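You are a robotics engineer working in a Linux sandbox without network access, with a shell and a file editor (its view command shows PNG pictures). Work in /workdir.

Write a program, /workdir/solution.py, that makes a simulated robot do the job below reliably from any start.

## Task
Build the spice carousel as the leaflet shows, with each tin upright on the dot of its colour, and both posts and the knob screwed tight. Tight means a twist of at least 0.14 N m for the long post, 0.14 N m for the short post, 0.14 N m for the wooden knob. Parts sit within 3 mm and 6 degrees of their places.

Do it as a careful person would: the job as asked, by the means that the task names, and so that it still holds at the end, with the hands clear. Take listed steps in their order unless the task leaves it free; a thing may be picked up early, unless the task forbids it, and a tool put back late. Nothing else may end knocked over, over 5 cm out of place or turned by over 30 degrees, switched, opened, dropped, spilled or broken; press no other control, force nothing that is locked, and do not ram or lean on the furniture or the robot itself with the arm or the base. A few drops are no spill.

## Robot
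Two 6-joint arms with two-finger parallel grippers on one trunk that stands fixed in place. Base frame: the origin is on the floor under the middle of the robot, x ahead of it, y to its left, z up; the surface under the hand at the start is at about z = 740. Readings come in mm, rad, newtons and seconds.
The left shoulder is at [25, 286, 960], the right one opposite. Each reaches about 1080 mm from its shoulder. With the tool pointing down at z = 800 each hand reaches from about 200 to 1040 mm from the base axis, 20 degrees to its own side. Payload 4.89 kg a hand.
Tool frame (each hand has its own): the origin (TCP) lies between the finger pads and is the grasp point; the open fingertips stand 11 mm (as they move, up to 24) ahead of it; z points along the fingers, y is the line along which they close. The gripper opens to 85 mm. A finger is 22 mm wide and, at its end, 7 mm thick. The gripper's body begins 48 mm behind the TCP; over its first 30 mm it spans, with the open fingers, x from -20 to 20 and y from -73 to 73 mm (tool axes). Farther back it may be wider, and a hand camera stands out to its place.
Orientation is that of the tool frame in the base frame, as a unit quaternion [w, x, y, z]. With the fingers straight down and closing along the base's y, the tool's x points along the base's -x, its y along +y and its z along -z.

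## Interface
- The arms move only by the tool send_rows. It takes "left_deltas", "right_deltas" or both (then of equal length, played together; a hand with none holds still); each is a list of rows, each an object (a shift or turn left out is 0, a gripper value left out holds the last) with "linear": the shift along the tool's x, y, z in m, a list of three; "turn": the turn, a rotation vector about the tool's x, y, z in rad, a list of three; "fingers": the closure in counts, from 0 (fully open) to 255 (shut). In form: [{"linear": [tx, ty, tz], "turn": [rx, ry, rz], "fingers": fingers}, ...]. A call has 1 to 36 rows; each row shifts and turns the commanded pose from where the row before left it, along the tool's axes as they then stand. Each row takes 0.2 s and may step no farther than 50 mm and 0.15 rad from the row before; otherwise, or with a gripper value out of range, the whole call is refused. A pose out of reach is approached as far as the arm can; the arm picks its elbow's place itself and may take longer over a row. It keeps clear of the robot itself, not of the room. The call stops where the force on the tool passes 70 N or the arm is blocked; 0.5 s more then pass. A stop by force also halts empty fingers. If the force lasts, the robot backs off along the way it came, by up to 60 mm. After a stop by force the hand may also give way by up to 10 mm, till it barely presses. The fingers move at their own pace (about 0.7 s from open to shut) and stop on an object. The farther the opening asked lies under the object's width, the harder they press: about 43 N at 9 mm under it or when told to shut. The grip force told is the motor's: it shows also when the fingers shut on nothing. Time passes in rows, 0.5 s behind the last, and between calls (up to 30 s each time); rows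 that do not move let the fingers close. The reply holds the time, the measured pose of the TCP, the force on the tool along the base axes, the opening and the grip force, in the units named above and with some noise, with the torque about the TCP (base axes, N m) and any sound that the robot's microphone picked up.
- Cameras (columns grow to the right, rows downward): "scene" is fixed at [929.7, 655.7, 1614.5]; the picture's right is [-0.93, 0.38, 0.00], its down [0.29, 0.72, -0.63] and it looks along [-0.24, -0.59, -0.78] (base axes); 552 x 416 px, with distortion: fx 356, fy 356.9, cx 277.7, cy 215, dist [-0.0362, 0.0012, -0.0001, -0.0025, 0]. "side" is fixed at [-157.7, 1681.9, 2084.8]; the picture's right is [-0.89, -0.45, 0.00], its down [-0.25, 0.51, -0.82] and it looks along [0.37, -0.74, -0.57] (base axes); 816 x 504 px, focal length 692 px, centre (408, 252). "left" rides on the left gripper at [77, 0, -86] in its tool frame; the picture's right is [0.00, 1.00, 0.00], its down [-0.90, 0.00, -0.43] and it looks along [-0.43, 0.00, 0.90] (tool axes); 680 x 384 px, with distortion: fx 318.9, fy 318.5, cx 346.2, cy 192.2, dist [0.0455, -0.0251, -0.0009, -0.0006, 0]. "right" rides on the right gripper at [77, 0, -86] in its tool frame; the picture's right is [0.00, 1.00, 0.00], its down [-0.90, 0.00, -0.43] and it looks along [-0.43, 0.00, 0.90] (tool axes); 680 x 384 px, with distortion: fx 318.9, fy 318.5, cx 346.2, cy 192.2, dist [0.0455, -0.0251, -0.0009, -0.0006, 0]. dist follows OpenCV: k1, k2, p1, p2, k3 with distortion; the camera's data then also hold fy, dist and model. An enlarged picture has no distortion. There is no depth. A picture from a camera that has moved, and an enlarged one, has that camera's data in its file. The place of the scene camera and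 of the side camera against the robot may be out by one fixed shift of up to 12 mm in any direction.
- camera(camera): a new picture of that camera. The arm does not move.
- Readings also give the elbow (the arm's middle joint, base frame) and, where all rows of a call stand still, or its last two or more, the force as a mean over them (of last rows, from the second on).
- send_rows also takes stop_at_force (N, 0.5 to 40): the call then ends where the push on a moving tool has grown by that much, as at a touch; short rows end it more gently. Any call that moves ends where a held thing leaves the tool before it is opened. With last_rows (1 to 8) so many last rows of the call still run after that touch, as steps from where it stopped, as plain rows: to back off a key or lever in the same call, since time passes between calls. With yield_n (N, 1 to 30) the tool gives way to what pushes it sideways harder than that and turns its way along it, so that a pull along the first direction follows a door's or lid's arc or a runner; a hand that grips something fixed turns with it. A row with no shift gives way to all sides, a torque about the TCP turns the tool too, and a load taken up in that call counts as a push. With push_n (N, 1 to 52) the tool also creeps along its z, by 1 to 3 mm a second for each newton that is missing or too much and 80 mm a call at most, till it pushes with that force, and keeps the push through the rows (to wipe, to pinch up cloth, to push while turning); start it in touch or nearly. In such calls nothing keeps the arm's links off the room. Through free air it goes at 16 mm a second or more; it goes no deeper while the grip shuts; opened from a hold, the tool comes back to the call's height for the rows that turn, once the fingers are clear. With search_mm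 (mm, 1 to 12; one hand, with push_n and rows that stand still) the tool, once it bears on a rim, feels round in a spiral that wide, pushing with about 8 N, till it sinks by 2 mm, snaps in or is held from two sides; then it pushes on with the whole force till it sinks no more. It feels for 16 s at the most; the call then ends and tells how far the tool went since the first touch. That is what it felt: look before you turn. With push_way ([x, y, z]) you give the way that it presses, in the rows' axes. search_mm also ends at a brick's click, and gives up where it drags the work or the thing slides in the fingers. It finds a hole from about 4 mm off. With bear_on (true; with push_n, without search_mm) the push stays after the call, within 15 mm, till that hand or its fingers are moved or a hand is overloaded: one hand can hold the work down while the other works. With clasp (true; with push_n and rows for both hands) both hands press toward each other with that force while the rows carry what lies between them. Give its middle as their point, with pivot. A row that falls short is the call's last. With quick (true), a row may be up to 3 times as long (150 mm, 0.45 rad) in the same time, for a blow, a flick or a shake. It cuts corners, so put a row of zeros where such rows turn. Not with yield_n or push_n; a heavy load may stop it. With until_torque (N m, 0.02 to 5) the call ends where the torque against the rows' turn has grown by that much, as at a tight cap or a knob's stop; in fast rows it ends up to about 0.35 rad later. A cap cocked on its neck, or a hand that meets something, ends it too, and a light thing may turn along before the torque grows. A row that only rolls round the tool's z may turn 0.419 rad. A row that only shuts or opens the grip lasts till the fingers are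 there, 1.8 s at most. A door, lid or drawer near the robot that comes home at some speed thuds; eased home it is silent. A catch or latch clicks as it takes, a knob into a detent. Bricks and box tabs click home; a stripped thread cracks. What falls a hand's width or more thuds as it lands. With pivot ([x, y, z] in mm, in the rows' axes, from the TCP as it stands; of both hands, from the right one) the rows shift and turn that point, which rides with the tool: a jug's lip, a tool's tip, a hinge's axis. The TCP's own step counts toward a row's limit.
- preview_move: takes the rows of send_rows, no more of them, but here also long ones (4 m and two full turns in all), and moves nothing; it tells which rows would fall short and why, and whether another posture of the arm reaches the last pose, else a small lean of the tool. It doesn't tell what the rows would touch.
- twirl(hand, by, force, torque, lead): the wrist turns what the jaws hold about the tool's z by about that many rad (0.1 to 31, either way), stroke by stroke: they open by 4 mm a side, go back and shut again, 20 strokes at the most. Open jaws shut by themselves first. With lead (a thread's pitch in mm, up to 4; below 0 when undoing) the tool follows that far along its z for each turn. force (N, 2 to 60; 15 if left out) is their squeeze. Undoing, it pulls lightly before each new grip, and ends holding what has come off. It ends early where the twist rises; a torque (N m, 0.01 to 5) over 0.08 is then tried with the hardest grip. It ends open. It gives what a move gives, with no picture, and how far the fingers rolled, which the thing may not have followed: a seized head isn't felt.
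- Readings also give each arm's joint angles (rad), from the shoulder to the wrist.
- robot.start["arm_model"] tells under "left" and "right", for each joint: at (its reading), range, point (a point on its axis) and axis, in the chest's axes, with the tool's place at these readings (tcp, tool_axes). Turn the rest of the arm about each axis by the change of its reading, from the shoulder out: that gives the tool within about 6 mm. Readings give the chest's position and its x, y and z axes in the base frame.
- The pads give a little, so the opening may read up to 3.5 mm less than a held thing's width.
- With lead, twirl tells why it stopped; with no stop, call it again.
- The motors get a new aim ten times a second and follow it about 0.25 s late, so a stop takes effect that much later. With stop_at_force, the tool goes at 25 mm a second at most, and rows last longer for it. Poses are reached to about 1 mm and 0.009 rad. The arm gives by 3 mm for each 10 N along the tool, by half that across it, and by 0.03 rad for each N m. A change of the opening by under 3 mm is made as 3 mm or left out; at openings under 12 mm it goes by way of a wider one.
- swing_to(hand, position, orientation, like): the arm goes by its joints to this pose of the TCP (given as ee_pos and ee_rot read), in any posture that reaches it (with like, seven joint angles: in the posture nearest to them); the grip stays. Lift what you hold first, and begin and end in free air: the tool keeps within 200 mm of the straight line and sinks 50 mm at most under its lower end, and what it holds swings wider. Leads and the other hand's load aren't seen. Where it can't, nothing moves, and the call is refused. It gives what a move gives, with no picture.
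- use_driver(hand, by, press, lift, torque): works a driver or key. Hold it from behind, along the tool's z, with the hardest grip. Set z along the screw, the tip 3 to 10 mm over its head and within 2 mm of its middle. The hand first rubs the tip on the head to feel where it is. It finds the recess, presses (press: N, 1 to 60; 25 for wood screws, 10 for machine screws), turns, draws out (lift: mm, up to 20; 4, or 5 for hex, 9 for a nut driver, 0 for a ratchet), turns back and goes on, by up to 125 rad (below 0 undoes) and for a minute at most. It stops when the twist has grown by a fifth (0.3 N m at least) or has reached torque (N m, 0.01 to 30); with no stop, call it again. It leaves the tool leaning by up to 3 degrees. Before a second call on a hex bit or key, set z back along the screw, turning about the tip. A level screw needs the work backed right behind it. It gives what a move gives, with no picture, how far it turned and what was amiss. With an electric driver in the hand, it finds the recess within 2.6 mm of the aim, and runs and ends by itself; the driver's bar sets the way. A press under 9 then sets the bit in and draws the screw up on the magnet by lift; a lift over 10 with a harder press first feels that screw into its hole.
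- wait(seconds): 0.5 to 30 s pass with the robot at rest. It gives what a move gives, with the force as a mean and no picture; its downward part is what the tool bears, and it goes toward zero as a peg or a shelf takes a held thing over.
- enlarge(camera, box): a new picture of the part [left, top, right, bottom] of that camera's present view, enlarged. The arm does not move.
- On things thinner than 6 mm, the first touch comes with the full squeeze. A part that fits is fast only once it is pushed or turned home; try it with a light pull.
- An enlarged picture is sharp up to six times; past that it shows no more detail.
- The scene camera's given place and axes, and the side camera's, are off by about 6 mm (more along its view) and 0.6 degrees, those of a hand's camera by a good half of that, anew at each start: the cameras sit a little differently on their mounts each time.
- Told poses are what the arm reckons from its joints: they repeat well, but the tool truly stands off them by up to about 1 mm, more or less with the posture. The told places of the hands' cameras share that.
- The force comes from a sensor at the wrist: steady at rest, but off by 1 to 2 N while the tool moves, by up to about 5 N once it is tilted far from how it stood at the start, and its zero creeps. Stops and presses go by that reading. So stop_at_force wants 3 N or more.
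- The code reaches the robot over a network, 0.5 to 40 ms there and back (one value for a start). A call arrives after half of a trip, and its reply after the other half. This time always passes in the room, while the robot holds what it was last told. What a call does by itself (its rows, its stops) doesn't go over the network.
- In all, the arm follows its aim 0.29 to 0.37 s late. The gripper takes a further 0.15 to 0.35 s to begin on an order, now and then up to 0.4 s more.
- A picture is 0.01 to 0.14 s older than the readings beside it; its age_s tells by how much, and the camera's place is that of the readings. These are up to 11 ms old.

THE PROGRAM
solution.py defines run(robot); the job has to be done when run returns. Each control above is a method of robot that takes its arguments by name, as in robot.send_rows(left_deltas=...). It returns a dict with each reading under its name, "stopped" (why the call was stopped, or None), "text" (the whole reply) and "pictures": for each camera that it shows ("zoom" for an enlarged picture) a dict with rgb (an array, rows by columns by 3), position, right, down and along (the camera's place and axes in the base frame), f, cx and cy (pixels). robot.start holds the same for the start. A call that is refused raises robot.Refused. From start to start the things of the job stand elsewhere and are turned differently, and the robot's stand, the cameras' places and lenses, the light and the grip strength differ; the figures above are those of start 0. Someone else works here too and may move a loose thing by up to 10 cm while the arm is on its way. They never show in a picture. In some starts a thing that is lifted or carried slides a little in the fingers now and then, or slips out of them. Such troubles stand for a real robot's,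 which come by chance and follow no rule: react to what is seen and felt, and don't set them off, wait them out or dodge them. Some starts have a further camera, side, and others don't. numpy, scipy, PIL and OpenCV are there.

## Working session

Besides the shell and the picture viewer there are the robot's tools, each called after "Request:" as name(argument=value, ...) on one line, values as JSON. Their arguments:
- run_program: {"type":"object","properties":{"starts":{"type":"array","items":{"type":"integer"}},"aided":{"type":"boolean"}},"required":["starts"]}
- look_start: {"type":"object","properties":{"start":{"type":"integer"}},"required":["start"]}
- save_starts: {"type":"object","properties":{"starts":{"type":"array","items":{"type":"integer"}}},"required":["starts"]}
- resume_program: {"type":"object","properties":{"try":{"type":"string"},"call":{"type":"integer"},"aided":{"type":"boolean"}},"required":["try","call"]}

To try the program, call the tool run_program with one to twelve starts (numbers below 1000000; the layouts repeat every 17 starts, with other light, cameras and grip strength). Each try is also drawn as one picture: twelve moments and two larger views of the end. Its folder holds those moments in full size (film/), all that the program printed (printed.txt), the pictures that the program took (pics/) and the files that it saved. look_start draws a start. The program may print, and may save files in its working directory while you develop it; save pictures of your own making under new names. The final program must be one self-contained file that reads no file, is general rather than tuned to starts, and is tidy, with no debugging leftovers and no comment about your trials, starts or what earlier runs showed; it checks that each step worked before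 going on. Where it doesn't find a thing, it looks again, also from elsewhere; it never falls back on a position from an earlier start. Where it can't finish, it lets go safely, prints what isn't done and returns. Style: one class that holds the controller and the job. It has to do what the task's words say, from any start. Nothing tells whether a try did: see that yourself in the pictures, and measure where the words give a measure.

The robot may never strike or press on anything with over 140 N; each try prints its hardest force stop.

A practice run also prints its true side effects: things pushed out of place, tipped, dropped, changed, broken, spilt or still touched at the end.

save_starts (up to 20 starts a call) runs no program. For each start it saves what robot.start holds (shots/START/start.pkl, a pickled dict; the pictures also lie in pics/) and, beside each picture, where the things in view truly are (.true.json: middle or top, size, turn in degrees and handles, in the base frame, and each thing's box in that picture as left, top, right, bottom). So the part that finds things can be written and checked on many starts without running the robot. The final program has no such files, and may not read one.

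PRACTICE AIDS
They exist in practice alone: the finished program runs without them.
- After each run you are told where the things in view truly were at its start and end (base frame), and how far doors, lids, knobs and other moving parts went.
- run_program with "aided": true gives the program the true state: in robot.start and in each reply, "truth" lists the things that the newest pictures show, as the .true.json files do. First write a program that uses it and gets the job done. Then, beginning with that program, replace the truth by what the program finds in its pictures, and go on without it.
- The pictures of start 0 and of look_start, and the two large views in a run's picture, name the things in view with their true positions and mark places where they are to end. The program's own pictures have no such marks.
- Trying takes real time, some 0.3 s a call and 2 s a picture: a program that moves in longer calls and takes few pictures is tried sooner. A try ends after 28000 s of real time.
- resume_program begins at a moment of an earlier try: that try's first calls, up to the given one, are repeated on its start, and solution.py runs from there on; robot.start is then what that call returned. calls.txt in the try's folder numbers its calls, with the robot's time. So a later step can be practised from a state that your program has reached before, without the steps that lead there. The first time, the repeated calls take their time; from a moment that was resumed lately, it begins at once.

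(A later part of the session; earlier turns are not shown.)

```bash
cd /workdir && cat src/p_job.py
```

```text
    # Handling

    def glide(self, hand, goal, step, **options):
        """Moves a tool in a straight line and tells why that was stopped, if it was."""
        return self.send(hand, leg(self.arms[hand], self.tool(hand), goal, step), still=2, **options)

    def rise(self, hand, by):
        """Lifts a hand straight up, unless something holds it back."""
        tool = self.tool(hand)
        return self.glide(hand, self.climb(hand, tool, tool[2, 3] + by)[-1], 5, stop_at_force=25)

    def grasps(self, hand, width):
        return abs(self.width(hand) + 1.5 - width) < 3.5

    def reach_for(self, hand, part, take):
        """Brings the open fingers down round a part, after a last look at it."""
        self.set_fingers(hand, take.opening)
        self.travel(hand, shifted(take.tool, 35 * Z))
        view = self.picture(hand, middle(part), extent(part.kind))
        self.note('hover', part=part, views=[view])
        if agreement([part], [view], self.parts, 1.5) < 0.3:
            raise Trouble(f'the {title(part.name)} has been moved', part)
        if self.glide(hand, take.tool, 3, stop_at_force=5):
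            self.failures.append(take.tool)
            raise Trouble(f'the fingers met something at the {title(part.name)}', part)
        self.settle(hand, take.tool)

    def pick(self, move):
        """Takes a part and lifts it clear."""
        part, hand, width = move.part, move.hand, move.grip.width
        self.reach_for(hand, part, move.take)
        self.set_fingers(hand, width - SQUEEZE)
        self.note('closed', hand=hand)
        part.seen_by = None
        if not self.grasps(hand, width):
            self.set_fingers(hand, move.take.opening)
            self.failures.append(move.take.tool)
            raise Trouble(f'the fingers did not close on the {title(part.name)}', part)
        if any(part is other for other in self.built):
            self.reopen(part)
        held = centred(part.kind, np.linalg.inv(self.tool(hand)) @ part.pose)
        self.load = Record(part=part, hand=hand, width=width, pose=held, origin=part.pose)
        self.rise(hand, 35)
        if not self.grasps(hand, width):
            raise Trouble(f'the {title(part.name)} has slipped out of the fingers')

    def measure_load(self):
        """Measures how the part sits in the fingers."""
        load = self.load
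        hand, part, tool = load.hand, load.part, self.tool(load.hand)
        part.pose = tool @ load.pose
        if not self.grasps(hand, load.width):
            raise Trouble(f'the {title(part.name)} has slipped out of the fingers')
        view = self.picture(hand, middle(part), extent(part.kind))
        x, y, z = tool[:3, :3].T
        slid = variations(part, lattice(x, z, (14, 18), 1.5), np.outer(np.arange(-5, 6) * 0.05, y))
        tries = [Record(kind=part.kind, pose=part.pose)]
        tries += peaks(part.kind, slid, likeness(part.kind, [view], slid, 1), 8, 3, 0.995)
        leeway = (2, 0.6, 2, 0.004, 0.05, 0.004 if is_round(part.kind) else 0.05)
        for attempt in tries:
            fit([attempt], [view], (2, 1.5, 1, 0.7, 0.5), leeway, tool[:3, :3])
            attempt.score = agreement([attempt], [view], (), 0.5)
        best = max(tries, key=lambda attempt: attempt.score + 0.05 * (attempt is tries[0]))
        self.note('load', part=part, tries=[tries[0], best], views=[view], tool=tool)
        part.pose, load.pose = best.pose, np.linalg.inv(tool) @ best.pose

    def way_down(self, goal, lift):
        """How the held part is set down at a goal."""
        load = self.load
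        return self.leaving(load.hand, load.part, Record(pose=np.linalg.inv(load.pose), width=load.width), goal, lift)

    def carry_over(self, goal, lift):
        """Carries the held part over a goal; gives the tool pose that sets it there and the opening that lets it go."""
        load, way = self.load, self.way_down(goal, lift)
        if np.isinf(way.cost):
            raise Trouble(f'the {title(load.part.name)} cannot be set down as it is held')
        self.travel(load.hand, shifted(way.tool, lift * Z))
        aim = way.tool @ load.pose
        self.measure_load()
        return aim @ np.linalg.inv(load.pose), way.opening

    def let_go(self, opening, lift):
        """Opens the fingers and lifts the hand off the part."""
        load, self.load = self.load, None
        load.part.pose = self.tool(load.hand) @ load.pose
        self.set_fingers(load.hand, opening)
        self.rise(load.hand, lift)

    def set_down(self, goal):
        """Sets the held part down on the table or a board."""
        hand = self.load.hand
        tool, opening = self.carry_over(goal, 30)
        if self.glide(hand, shifted(tool, 7 * Z), 3, stop_at_force=5):
            raise Trouble(f'there is something under the {title(self.load.part.name)}')
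        self.glide(hand, shifted(tool, -6 * Z), 1, stop_at_force=4)
        self.note('down', hand=hand, tool=tool)
        self.let_go(opening, 35)

    def recheck(self, mate):
        """Makes sure that the mate has stayed. A carrier blocks its own hand's view, so the other hand looks then."""
        hand, poses, before = self.load.hand, [part.pose for part in self.built], mate.pose
        own, other = is_round(self.load.part.kind), HANDS[1 - HANDS.index(hand)]
        view = self.picture(hand) if own else self.picture(other, middle(mate), extent(mate.kind))
        score = self.measure_mate(mate, [view], *(((2, 1.5, 1, 0.7), 1) if own else ((4, 3, 2, 1.5), 2)))
        self.note('mate', part=mate, before=before, score=score, views=[view])
        if score < 0.35 or np.linalg.norm((mate.pose - before)[:2, 3]) > 6:
            raise Trouble(f'the {mate.kind} has been moved')
        for part, pose in zip(self.built, [] if own else poses):
            part.pose = pose

    def insert(self, tool, depth):
        """Lowers the held part till it bears with the tool within a depth of its goal; if it sticks, it feels round."""
        hand, name, above, force = self.load.hand, title(self.load.part.name), np.inf, 5
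        for _ in range(9):
            stopped = self.glide(hand, shifted(tool, -9 * Z), 1.5, stop_at_force=force)
            self.note('insert', hand=hand, tool=tool)
            if not stopped or not self.grasps(hand, self.load.width):
                raise Trouble(f'the {name} found nothing to rest on')
            before, above, force = above, self.tool(hand)[2, 3] - tool[2, 3], 8
            if above < depth:
                return
            if above > before - 1.5:
                here = self.tool(hand)
                self.send(hand, here[None], still=4, push_n=10, search_mm=4, push_way=(-here[2, :3]).tolist())
                self.note('search', hand=hand, tool=tool)
                tool, above, force = shifted(tool, (self.tool(hand) - tool)[:3, 3] * [1, 1, 0]), np.inf, 5
        raise Trouble(f'the {name} does not go home')

    def twirl(self, hand, kind):
        """Runs what is between the fingers down its thread."""
        left = 2 * np.pi * (SCREWED[kind] + 0.75)
        for _ in range(5):
            self.call('twirl', hand=hand, by=min(left, 30), lead=THREAD.pitch, force=15, torque=0.06)
            left -= self.now['fingers rolled']
            self.note('twirl', rolled=self.now['fingers rolled'], why=self.now['stopped'], f=self.now[hand + '_ft_force'])
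            if self.now['stopped'] or left < 0.5:
                return

    def fit_part(self, mate, height):
        """Brings the held part to its seat."""
        hand, part = self.load.hand, self.load.part
        seat, lift = seat_of(part.name, mate, height), HOLDS[part.kind].entry + 14
        tool, opening = self.carry_over(seat, lift)
        axis, base = self.load.pose[:3, 2:].T
        if part.kind in SCREWED and (abs(axis[0]) > 0.045 or abs(base[0] - base[2] * axis[0] / axis[2]) > 2):
            raise Trouble(f'the {part.name} has slid askew in the fingers')
        self.recheck(mate)
        tool = shifted(tool, (seat_of(part.name, mate, height) - seat)[:3, 3])
        self.glide(hand, shifted(tool, (lift - 8) * Z), 4)
        self.settle(hand, shifted(tool, (lift - 8) * Z))
        self.insert(tool, 2.5 + thread_length(part.kind))
        if part.kind in SCREWED:
            self.twirl(hand, part.kind)
        self.let_go(opening, lift)
        part.pose, part.mate, part.seen_by, part.sure = levelled(part), mate, hand, False

    def wrench(self, hand, count):
        """The force on a tool at rest and the torque about the vertical, as the mean of so many readings."""
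        readings = [dict(self.call('wait', seconds=0.5)) for _ in range(count)]
        return np.mean([[*now[hand + '_mean force'], now[hand + '_torque'][2]] for now in readings], 0)

    def tighten(self, part):
        """Turns a screwed part in small steps, giving way to side forces, till its twist is well over what is asked."""
        hand = part.seen_by
        takes = [(self.taking(hand, part, grip, part.pose), grip) for grip in grips(part.kind) if grip.lean == 0]
        take, grip = min(takes, key=lambda pair: pair[0].cost + pair[1].cost)
        if np.isinf(take.cost):
            raise Trouble(f'the {hand} hand cannot reach the {part.name}')
        self.reach_for(hand, part, take)
        for _ in range(3):
            zero, felt = self.wrench(hand, 5), [np.zeros(4)]
            self.set_fingers(hand, grip.width - SQUEEZE)
            tight = False
            while len(felt) < 26 and not tight:
                tool = self.tool(hand)
                turned = about(frame(np.eye(3), tool[:3, 3]), -0.03) @ tool
                self.send(hand, shifted(turned, 0.08 * felt[-1][:3])[None], still=1)
                felt.append(self.wrench(hand, 2) - zero)
                tight = felt[-1][3] + felt[-2][3] > 2 * THREAD.aim or felt[-1][3] > 1.4 * THREAD.aim
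            self.note('twists', t=np.round(felt, 2)[:, 3], force=np.linalg.norm(np.array(felt)[:, :3], axis=1).max().round(1))
            tight = tight or np.mean(felt[-6:], 0)[3] > THREAD.least
            if not tight:
                self.twirl(hand, part.kind)
            self.set_fingers(hand, take.opening)
            if tight:
                print(f'The {part.name} is tight at {np.mean(felt[-2:], 0)[3]:.2f} N m.')
                self.rise(hand, 35)
                return
            self.glide(hand, take.tool, 10)
        raise Trouble(f'the {part.name} does not come tight')

    # The job

    def check_mate(self, hand, mate):
        """Measures the foot or a carrier from close by."""
        near = self.close_views(hand, mate)
        before = mate.pose  # dev
        self.find_mate(mate, near, 9)
        score = self.measure_mate(mate, near, (3, 2, 1.5, 1, 0.7, 0.5))
        self.note('mate', part=mate, before=before, score=score, views=near)
        if score < 0.35:
            raise Trouble(f'the {mate.kind} is not where it was')
        mate.seen_by = hand
        return near

    def verify(self, part, height):
        """Makes sure that a part sits in its place."""
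        nearer = min(HANDS, key=lambda hand: np.linalg.norm(self.arms[hand].base - middle(part)))
        hand = part.seen_by = part.seen_by or nearer
        near = self.check_mate(hand, part.mate) if is_round(part.kind) else self.close_views(hand, part)
        seat = seat_of(part.name, part.mate, height)
        before = part.pose  # dev
        fit([part], near, (3, 2, 1.5, 1, 0.7, 0.5), (2, 2, 3, 0.02, 0.02, 0.05), others=self.parts)
        score, off = agreement([part], near, self.parts, 0.7), (part.pose - seat)[:3, 3]
        self.note('verify', part=part, before=before, score=score, seat=seat, views=near)
        seated = np.hypot(*off[:2]) < 6 and abs(off[2]) < 5 + thread_length(part.kind)
        if score < 0.3 or not seated or angle(part.pose[:3, 2], Z) > 0.1:
            self.built = without(self.built, part)
            raise Trouble(f'the {title(part.name)} does not sit in its place')
        part.pose, part.sure = part.pose if part.kind == 'tin' else levelled(part), True

    def check_tins(self, hand):
        """Makes sure that the tins that have been fitted still stand on their dots."""
        for carrier in [part for part in self.built if not is_round(part.kind)]:
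            views = []
            for tin in self.group(carrier)[1:]:
                if self.shown(tin, views) < 100:
                    views += self.close_views(hand, tin, whole=True)[::2]
            if views:
                self.find_mate(carrier, views, 3)
                self.measure_mate(carrier, views, (3, 2, 1.2))
                self.note('tins', part=carrier, views=views)
                strays = self.find_strays(carrier, views)
                if strays:
                    raise Trouble(f'the {title(strays[0].name)} has left its dot')

    def uncover(self, mate):
        """Takes off again a carrier that has been fitted over this one."""
        if mate.kind != 'large carrier' or all(part.kind != 'small carrier' for part in self.built):
            return
        top = self.built[-1]
        for _ in range(3 if top.kind == 'small carrier' else 0):
            move = self.plan(top, None, 0)
            if np.isinf(move.cost):
                break
            if top.seen_by == move.hand:
                self.pick(move)
                self.rise(move.hand, 25)
                return self.set_down(move.goal)
            self.inspect(move.hand, top)
        raise Trouble('the small carrier is in the way')

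    def bring(self, name, mate, height):
        """Brings a part to its seat, by way of free spots if need be, and returns it."""
        loose = [part for part in self.loose_parts() if part.name == name]
        if not loose:
            raise Trouble(f'the {title(name)} is not in sight')
        part = min(loose, key=lambda part: np.linalg.norm(middle(part) - middle(mate)))
        moves = 0
        for _ in range(18):
            move = self.next_move(part, seat_of(name, mate, height), moves)
            self.note('plan', part=move.part, move=move)
            if move.direct and mate.seen_by != move.hand:
                self.check_mate(move.hand, mate)
            if move.part.seen_by != move.hand:
                self.inspect(move.hand, move.part)
                continue
            self.pick(move)
            if move.direct:
                self.fit_part(mate, height)
                return part
            self.set_down(move.goal)
            moves += move.part is part
        raise Trouble(f'the {title(name)} could not be brought to its place')

    def do_step(self, step):
        """Does what is left of one of the leaflet's steps."""
        name, mate, height = step
        part = next((part for part in self.built if part.step == step), None)
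        if part is None:
            mate = next(part for part in self.built if part.name == mate)
            self.uncover(mate)
            part = self.bring(name, mate, height)
            part.step = step
            self.built.append(part)
        self.verify(part, height)
        if name in SCREWED:
            self.tighten(part)
        if name in ('ring', 'small carrier', 'knob'):
            self.check_tins(part.seen_by)
        self.todo.remove(step)

    def free_hands(self):
        """Sets down what a hand still holds, and lifts the hand clear."""
        load = self.load
        if load and not self.grasps(load.hand, load.width):
            self.parts = without(self.parts, load.part)
            self.load = load = None
        if self.busy:
            self.rise(self.busy, 70)
        if load:
            self.measure_load()
            goals = [pose for _, pose in self.rests(load.part)[:12]] + [load.origin]
            goals = [goal for goal in goals if np.isfinite(self.way_down(goal, 30).cost)]
            if not goals:
                raise Trouble(f'there is no free spot for the {title(load.part.name)}')
            self.set_down(goals[self.setbacks % 2 % len(goals)])

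    def persist(self):
        """Does the next step; after trouble it frees the hands, finds everything anew and tries again."""
        self.failures = []
        for attempt in range(7):
            try:
                if attempt or not self.built:
                    self.free_hands()
                    self.survey()
                return self.do_step(self.todo[0])
            except Trouble as trouble:
                why, *lost = trouble.args
                self.note('trouble', why=why)
                print(f'Setback with the {title(self.todo[0][0])}: {why}.')
                self.setbacks += 1
                self.parts = without(self.parts, *without(lost, *self.built))
                if self.setbacks > 30:
                    break
        raise Trouble(why)

    def withdraw(self):
        """Lets go of anything that is still held, on whatever is below it if need be, and draws both hands back."""
        with suppress(Trouble):
            self.free_hands()
        with suppress(Trouble):
            if self.load:
                hand, tool = self.load.hand, self.tool(self.load.hand)
                self.glide(hand, shifted(tool, (self.level - tool[2, 3]) * Z), 5, stop_at_force=4)
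                self.let_go(self.load.width + 10, 60)
        for hand in HANDS:
            with suppress(Trouble):
                self.park(hand)

    def build(self):
        """Follows the leaflet and tells how far it got."""
        try:
            while self.todo:
                self.persist()
            print('The carousel is built, and both posts and the knob are tight.')
        except Trouble as trouble:
            print(f'Stopped: {trouble.args[0]}. Not done:', ', '.join(title(step[0]) for step in self.todo))
        finally:
            self.withdraw()
```

```bash
cd /workdir && cat src/o_plan.py t37.py devruns/r8.py devruns/base.py
```

```text
    # Planning

    def best_spin(self, hand, pose, grip, lift, gaps, rows):
        """The best tool pose and opening for a grip turned about the axis of a part that rests at this pose."""
        if abs(pose[2, 2]) < 0.999:
            side = unit(np.cross(Z, pose[:3, 2]))
            pose = frame(np.column_stack([np.cross(side, pose[:3, 2]), side, pose[:3, 2]]), pose[:3, 3])
        tools = pose @ frame(turn(np.outer(np.arange(40) * np.pi / 20, Z)), 0 * Z) @ grip.pose
        tools = tools[(tools[:, 2, 2] < -0.2) & (np.abs(tools[:, 2, 1]) < 0.35)]
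        paths = shifted(tools[:, None], np.outer(np.linspace(0, lift, int(lift / 14) + 2), Z))
        arm = posture(self.arms[hand], paths)
        reached = np.all((arm.spare > 0) & (np.abs(arm.roll) < ROLL_LIMIT - 0.2), axis=1)
        tools, paths, best = tools[reached], paths[reached], Record(cost=np.inf)
        if not len(tools):
            return best
        strain = (0.15 * np.abs(arm.roll[reached, 0]) + np.clip(1 - arm.spare[reached].min(1) / 25, 0, 1)
                  + 1.5 * angle(tools[:, :3, 2], -Z) ** 2 + 5 * np.abs(tools[:, 2, 1]) + 5 * self.mishaps(tools))
        for opening in np.unique(np.minimum(grip.width + np.array(gaps), 85)):
            balls = hand_spheres(opening, fingertip(grip.width))
            room = self.clearance(hand, paths.reshape(-1, 4, 4), balls, rows).reshape(len(tools), -1).min(1)
            room = np.clip(room, 1, 25)
            costs = np.where(room > 1.5, strain + 12 / room + 10 / room ** 2 + 12 / (opening - grip.width), np.inf)
            if costs.min() < best.cost:
                best = Record(cost=costs.min(), tool=tools[costs.argmin()], opening=opening, room=room[costs.argmin()])
        return best

    def taking(self, hand, part, grip, pose):
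        """How a hand takes a part that rests at this pose."""
        rows = drums([Record(kind=part.kind, pose=pose)])
        rows = np.vstack([self.obstacles(part), rows[(rows[:, 7] > 25) | (rows[:, 7] < 7)]])
        return self.best_spin(hand, pose, grip, 35, (18, 11, 6), rows)

    def leaving(self, hand, part, grip, goal, lift):
        """How a hand sets a part down at a goal and lets go."""
        gaps = (7,) if part.kind == 'small carrier' else (14, 8)
        return self.best_spin(hand, goal, grip, lift, gaps, self.obstacles(part))

    def rests(self, part):
        """Upright poses of a part on free level spots, well apart, each with a cost for distance and narrowness."""
        radius, spots = girth(part.kind), self.spots(20, girth(part.kind) + 60)
        around = ground_height(self.fixtures, spots[:, None] + circle(0, radius + 12, 12)[0])
        room = thing_distance(self.fixtures, self.obstacles(part), spots + 12 * Z) - radius
        free = np.all(np.abs(around - spots[:, 2:]) < 1, axis=1) & (room > 25)
        free &= np.linalg.norm((spots - middle(self.built[0]))[:, :2], axis=1) > radius + 150
        costs = np.linalg.norm((spots - middle(part))[:, :2], axis=1) / 400 + np.clip(60 - room, 0, None) / 15
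        chosen = []
        for index in sorted(np.flatnonzero(free), key=costs.__getitem__):
            if all(np.linalg.norm(spots[index] - pose[:3, 3]) > 70 for _, pose in chosen):
                chosen.append((costs[index], frame(np.eye(3), spots[index])))
        return chosen[:40]

    def stopovers(self, part, seat, lift):
        """The best few free spots from which a part can go on to its seat, each with the cost of that."""
        ways = [(grip.cost + self.leaving(hand, part, grip, seat, lift).cost, hand, grip)
                for hand, grip in product(HANDS, grips(part.kind)) if grip.lean <= HOLDS[part.kind].lean]
        ways = [min((way for way in ways if way[1] == hand), key=lambda way: way[0]) for hand in HANDS]
        ways = [way for way in ways if np.isfinite(way[0])]
        if not ways:
            raise Trouble(f'no hand can bring the {title(part.name)} to its place')
        stops = [(cost + min(onward + self.taking(hand, part, grip, pose).cost for onward, hand, grip in ways), pose)
                 for cost, pose in self.rests(part)]
        return sorted((stop for stop in stops if np.isfinite(stop[0])), key=lambda stop: stop[0])[:10]

    def plan(self, part, seat, moves):
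        """The next move of a part after so many: to a seat, else upright to a free spot, else laid down there."""
        hold, best = HOLDS[part.kind], Record(cost=np.inf)
        stops = self.rests(part)[:10] if seat is None else self.stopovers(part, seat, hold.entry + 14)
        fit_to_seat = seat is not None and (part.pose[2, 2] > 0.8 or part.name not in self.unread)
        for grip, hand in product(grips(part.kind), HANDS):
            if grip.cost + 3 > best.cost:
                break
            take = self.taking(hand, part, grip, part.pose)
            goals = [(0, seat, hold.entry + 14)] if grip.lean <= hold.lean and fit_to_seat else []
            goals += [(2.5 + 2 * moves + cost, pose, 30) for cost, pose in stops]
            for (cost, pose), aside in product(stops[:4] if grip.lean > 30 else (), (0, -0.8, 0.8)):
                laid = shifted(lying(part.kind, bearing(self.arms[hand].base - pose[:3, 3]) + aside), pose[None, :3, 3])
                goals.append((11.5 + 4 * moves + cost + abs(aside), rested(part.kind, laid, self.fixtures)[0], 30))
            for extra, goal, height in goals:
                cost = grip.cost + take.cost + extra + 0.7 * (hand != (part.seen_by or self.busy))
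                if cost + 1.3 < best.cost:
                    cost += self.leaving(hand, part, grip, goal, height).cost
                    if cost < best.cost:
                        best = Record(cost=cost, part=part, hand=hand, grip=grip, take=take, goal=goal)
        return best

    def next_move(self, part, seat, moves):
        """A move of the part or, if it is hemmed in, one that takes a neighbour away."""
        neighbours = sorted(self.loose_parts(), key=lambda other: np.linalg.norm(middle(other) - middle(part)))
        for other in neighbours:
            if np.linalg.norm(middle(other) - middle(part)) < 110 + girth(other.kind):
                move = self.plan(other, seat if other is part else None, moves)
                if np.isfinite(move.cost):
                    move.direct = move.goal is seat
                    return move
        raise Trouble(f'no hand can take the {title(part.name)} where it is')
from dev import *
from t35 import lastviews
import sys,time
START=pickle.load(open('shots/0/start.pkl','rb'))
def tourof(d,mounts,upto=1e9):
    fs=lastviews(d,400,upto); ks=[int(os.path.basename(f).split('_')[0]) for f in fs]
    zs=sorted(int(os.path.basename(f).split('_')[0]) for f in glob.glob(d+'/pics/*_zoom.json'))
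    runs=[[]]
    for f,k in zip(fs,ks):
        i=zs.index(k)
        if runs[-1] and zs[i-1]!=runs[-1][-1][1]: runs.append([])
        runs[-1].append((f,k))
    fs=[f for f,k in [r for r in runs if len(r)>=16][-1]]
    vs=[loadview(f) for f in fs]
    vs=vs[-19:-1] if len(fs)%18==1 else vs[-18:]
    ys=np.array([v.tool[1,3] for v in vs]); mid=ys.mean()
    k=min(range(7,12),key=lambda k:np.sum(ys[:k]>mid)+np.sum(ys[k:]<mid)+0.1*abs(k-9))
    for v,h in zip(vs,['right']*k+['left']*20): v.mount=mounts[h]
    return vs
def case(run,name,true,drop=(),near=None):
    d='runs/'+run; n=loadnote(sorted(glob.glob(d+'/n*.pkl'))[-1]); c=Carousel(Record(start=START)); c.mounts=n.mounts; c.fixtures=n.fixtures
    vs=getattr(n,'tour',None) or tourof(d,n.mounts); kind='tin' if name in TINTS else name
    same=[p for p in n.parts if p.name==name]
    if name=='ring': foot=[p for p in n.parts if p.kind=='foot'][0]; same=[p for p in same if np.linalg.norm(middle(p)-np.array(true))<60 and np.linalg.norm((middle(p)-middle(foot))[:2])>10 or p.pose[2,3]>900]
    c.parts=[p for p in without(n.parts,*same) if p.name not in drop]; c.built=c.parts[:1]
    t=time.time(); f=c.detect(kind,1,vs,c.parts)
    print(run,name,true,[(round(p.score,2),middle(p).round(),p.pose[2,2].round(2)) for p in f],'%.0fs'%(time.time()-t),flush=True)
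CASES=[('035_start1','large carrier',(735,362,778)),('035_start3','large carrier',(683,381,773)),('035_start3','ring',(642,178,764),('large carrier',)),('035_start5','ring',(778,88,764)),
 ('035_start6','ring',(644,200,759)),('035_start15','red',(824,250,811)),('035_start12','small carrier',(0,0,0),('red',))]
if __name__=='__main__':
    for a in CASES: case(*a)
    for f in sorted(glob.glob('runs/02[67]_start*/n*_fallen.pkl')):
        n=pickle.load(open(f,'rb')); case(f.split('/')[1],n['lost'][0],(0,0,0))
class Stress(Dev):
    def check_tins(self, hand):
        if self.todo[0][0] != 'ring' or self.cheated > 1: super().check_tins(hand)
        if self.todo[0][0] == 'small carrier': self.cheated += 1
    def reopen(self, part):
        self.cheated += 2; self.say('REOPEN', part.name); super().reopen(part)
    def do_step(self, step):
        if step[0] != 'red' or self.cheated: return super().do_step(step)
        part = self.bring('red', [p for p in self.built if p.kind == 'large carrier'][0], 4)
        part.step = step; self.built.append(part); self.todo.remove(step); self.cheated = 1
    def fit_part(self, mate, height):
        hand, part = self.load.hand, self.load.part
        if part.name != 'red' or self.cheated: return super().fit_part(mate, height)
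        seat = seat_of('red', mate, height); tool, opening = self.carry_over(seat, 31)
        out = unit((seat - mate.pose)[:3, 3] * [1, 1, 0]); by = self.rng.choice([-13, 9, 14, 24]) * out
        self.glide(hand, shifted(tool, 31 * Z + by), 4); self.say('TOPPLE', by); self.let_go(opening + 4, 40)
        part.pose, part.mate, part.seen_by, part.sure = seat, mate, hand, True
    def travel(self, hand, goal):
        load = self.load
        if load and load.part.kind != 'tin' and self.todo[0] not in self.dropped:
            self.dropped.add(self.todo[0])
            if self.rng.random() < 0.65:
                way = self.route(hand, goal)[:34]; k = int(self.rng.integers(0, min(len(way), 20))); way = way[:k + 4]
                rows = self.rows(hand, way); rows[hand + '_deltas'][k]['fingers'] = 0; rows[hand + '_deltas'] += [{}, {}]
                self.call('send_rows', **rows)
                self.say('DROP', load.part.name, 'at', way[k, :3, 3], 'row', k, 'lean %.0f' % np.degrees(angle(way[k, :3, 2], -Z)))
                raise Trouble('dropped on purpose')
        return super().travel(hand, goal)
def run(robot):
    c = Stress(Counter(robot)); t = time.time(); c.dropped = set(); c.cheated = 0
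    c.rng = np.random.default_rng(int(abs(robot.start['left_ee_pos'][0]) * 10 + robot.start['pictures']['left']['rgb'].sum() % 1000))
    try: c.build()
    except Exception: c.say(traceback.format_exc()[-600:])
    c.say('done', len(c.built), time.time() - t, time.process_time())


import pickle, time, os, sys, traceback
np.set_printoptions(precision=2, suppress=True, linewidth=200)
def pack(c, v):
    return dict(rgb=v.rgb.astype(np.uint8), told=v.told, f=v.f, centre=v.centre, tool=v.tool, width=v.width, white=v.white,
                hand='left' if v.mount is c.mounts['left'] else 'right')
def plain(c, o):
    if isinstance(o, Record):
        if hasattr(o, 'rgb'): return pack(c, o)
        return {k: plain(c, v) for k, v in vars(o).items() if k not in ('mate', 'views')}
    if isinstance(o, (list, tuple)): return [plain(c, v) for v in o]
    if isinstance(o, dict): return {k: plain(c, v) for k, v in o.items()}
    return o
class Counter:
    def __init__(self, robot): self.r, self.n, self.start, self.Refused = robot, 0, robot.start, robot.Refused
    def __getattr__(self, k):
        def f(**a):
            self.n += 1
            return getattr(self.r, k)(**a)
        return f
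def diff(a, b, axes=np.eye(3)):
    return '%s %.1fdeg' % (((middle(Record(kind=a.kind, pose=b)) - middle(a)) @ axes).round(1), np.degrees(angle(a.pose[:3, 2], b[:3, 2])))
class Dev(Carousel):
    k = 0
    keep = ('inspect', 'load', 'mate', 'hover', 'verify', 'label', 'tins')
    def say(self, *a): print('[%d %.0fs]' % (self.robot.n, self.now['t']), *a, file=open('log.txt', 'a'), flush=True)
    def note(self, what, **d):
        D = Record(**d); self.k += 1; hand = d.get('hand')
        if what == 'plan': self.say('plan', D.part.name, D.move.hand, (D.move.grip.lean, D.move.grip.width, round(D.move.grip.cost, 1)), 'direct' if D.move.direct else D.move.goal[:3, 3], 'cost %.1f open %.0f room %.1f' % (D.move.cost, D.move.take.opening, D.move.take.room))
        elif what == 'inspect': self.say(' inspect', D.part.name, diff(D.part, D.best.pose), 'score %.2f' % D.best.score, 'at', middle(D.best), 'az %.3f' % D.best.pose[2, 2])
        elif what == 'hover':
            t = Record(kind=D.part.kind, pose=D.part.pose); fit([t], D.views, (2, 1.5, 1, .7, .5), (2, 2, .3, .002, .002, .002), others=[p for p in self.parts if p is not D.part])
            self.say(' hover %.2f' % agreement([D.part], D.views, self.parts, 1.5), diff(D.part, t.pose))
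        elif what == 'closed': self.say(' closed w %.1f grip %.0f' % (self.width(hand), self.now[hand + '_grip_force']), 'F', self.now[hand + '_ft_force'])
        elif what == 'load': self.say(' load', *['%s s%.2f |' % (diff(D.part, t.pose, D.tool[:3, :3]), t.score) for t in D.tries])
        elif what == 'mate': self.say(' mate', D.part.name, (D.part.pose - D.before)[:3, 3], 'yaw %.1f' % np.degrees(rotvec(D.part.pose[:3, :3] @ D.before[:3, :3].T)[2]), 'score %.2f' % D.score, 'at', D.part.pose[:3, 3])
        elif what == 'found':
            if D.found: self.say(' found', *['%s %.2f %s %.2f;' % (p.name, p.score, middle(p).round(), p.pose[2, 2]) for p in D.found])
        elif what == 'verify': self.say(' verify', D.part.name, 'moved', diff(D.part, D.before), 'off seat', (D.part.pose - D.seat)[:3, 3], 'tilt %.1f' % np.degrees(angle(D.part.pose[:3, 2], Z)), 'score %.2f' % D.score)
        elif what == 'label': self.say(' label', D.side)
        elif what in ('stayed', 'tins'): pass
        elif 'tool' in d: self.say(' ' + what, (self.tool(hand) - D.tool)[:3, 3], 'F', self.now[hand + '_ft_force'], 'T', self.now[hand + '_torque'], 'w', self.width(hand), (self.now['stopped'] or '')[:90])
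        else: self.say(what, d)
        if what in self.keep:
            pickle.dump(plain(self, dict(d, what=what, mounts=self.mounts, parts=self.parts, fixtures=self.fixtures)), open('n%03d_%s.pkl' % (self.k, what), 'wb'))
    def save(self, tag):
        idx = lambda p: None if p is None else [q is p for q in self.parts].index(True)
        st = dict(parts=[dict(plain(self, p), mate=idx(getattr(p, 'mate', None))) for p in self.parts], built=[idx(p) for p in self.built], fixtures=plain(self, self.fixtures),
                  mounts=self.mounts, offsets=self.offsets, arms=plain(self, self.arms), lenses=plain(self, self.lenses), tours=self.tours, todo=self.todo, unread=self.unread, busy=self.busy, n=self.robot.n, k=self.k,
                  load=self.load and dict(vars(self.load), part=idx(self.load.part)))
        pickle.dump(st, open('state_%s.pkl' % tag, 'wb')); self.say('saved', tag)
    def persist(self):
        super().persist(); i = len(STEPS) - len(self.todo) - 1; self.save(str(i + 1))
        if self.setbacks > 16 or i >= getattr(self, 'last', 99): raise Trouble('too many setbacks')
    @classmethod
    def restore(cls, robot, f):
        st = pickle.load(open(f, 'rb')); c = cls.__new__(cls); c.robot, c.now = Counter(robot), dict(robot.start); c.robot.n = st['n']; c.k = st['k']
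        c.parts = [Record(**p) for p in st['parts']]
        for p in c.parts: p.mate = None if p.mate is None else c.parts[p.mate]
        c.built = [c.parts[i] for i in st['built']]; c.fixtures = [Record(**p) for p in st['fixtures']]; c.mounts = st['mounts']; c.offsets = st['offsets']
        c.arms = {h: Record(**a) for h, a in st['arms'].items()}; c.level = 740.; c.tours = st['tours']; c.todo = st.get('todo'); c.unread = st['unread']; c.busy = st['busy']; c.setbacks = 0; c.failures = []
        c.lenses = {h: Record(**l, mount=c.mounts[h], size=np.array(l['rgb'].shape[1::-1])) for h, l in st['lenses'].items()}
        c.load = st['load'] and Record(**dict(st['load'], part=c.parts[st['load']['part']]))
        return c
```

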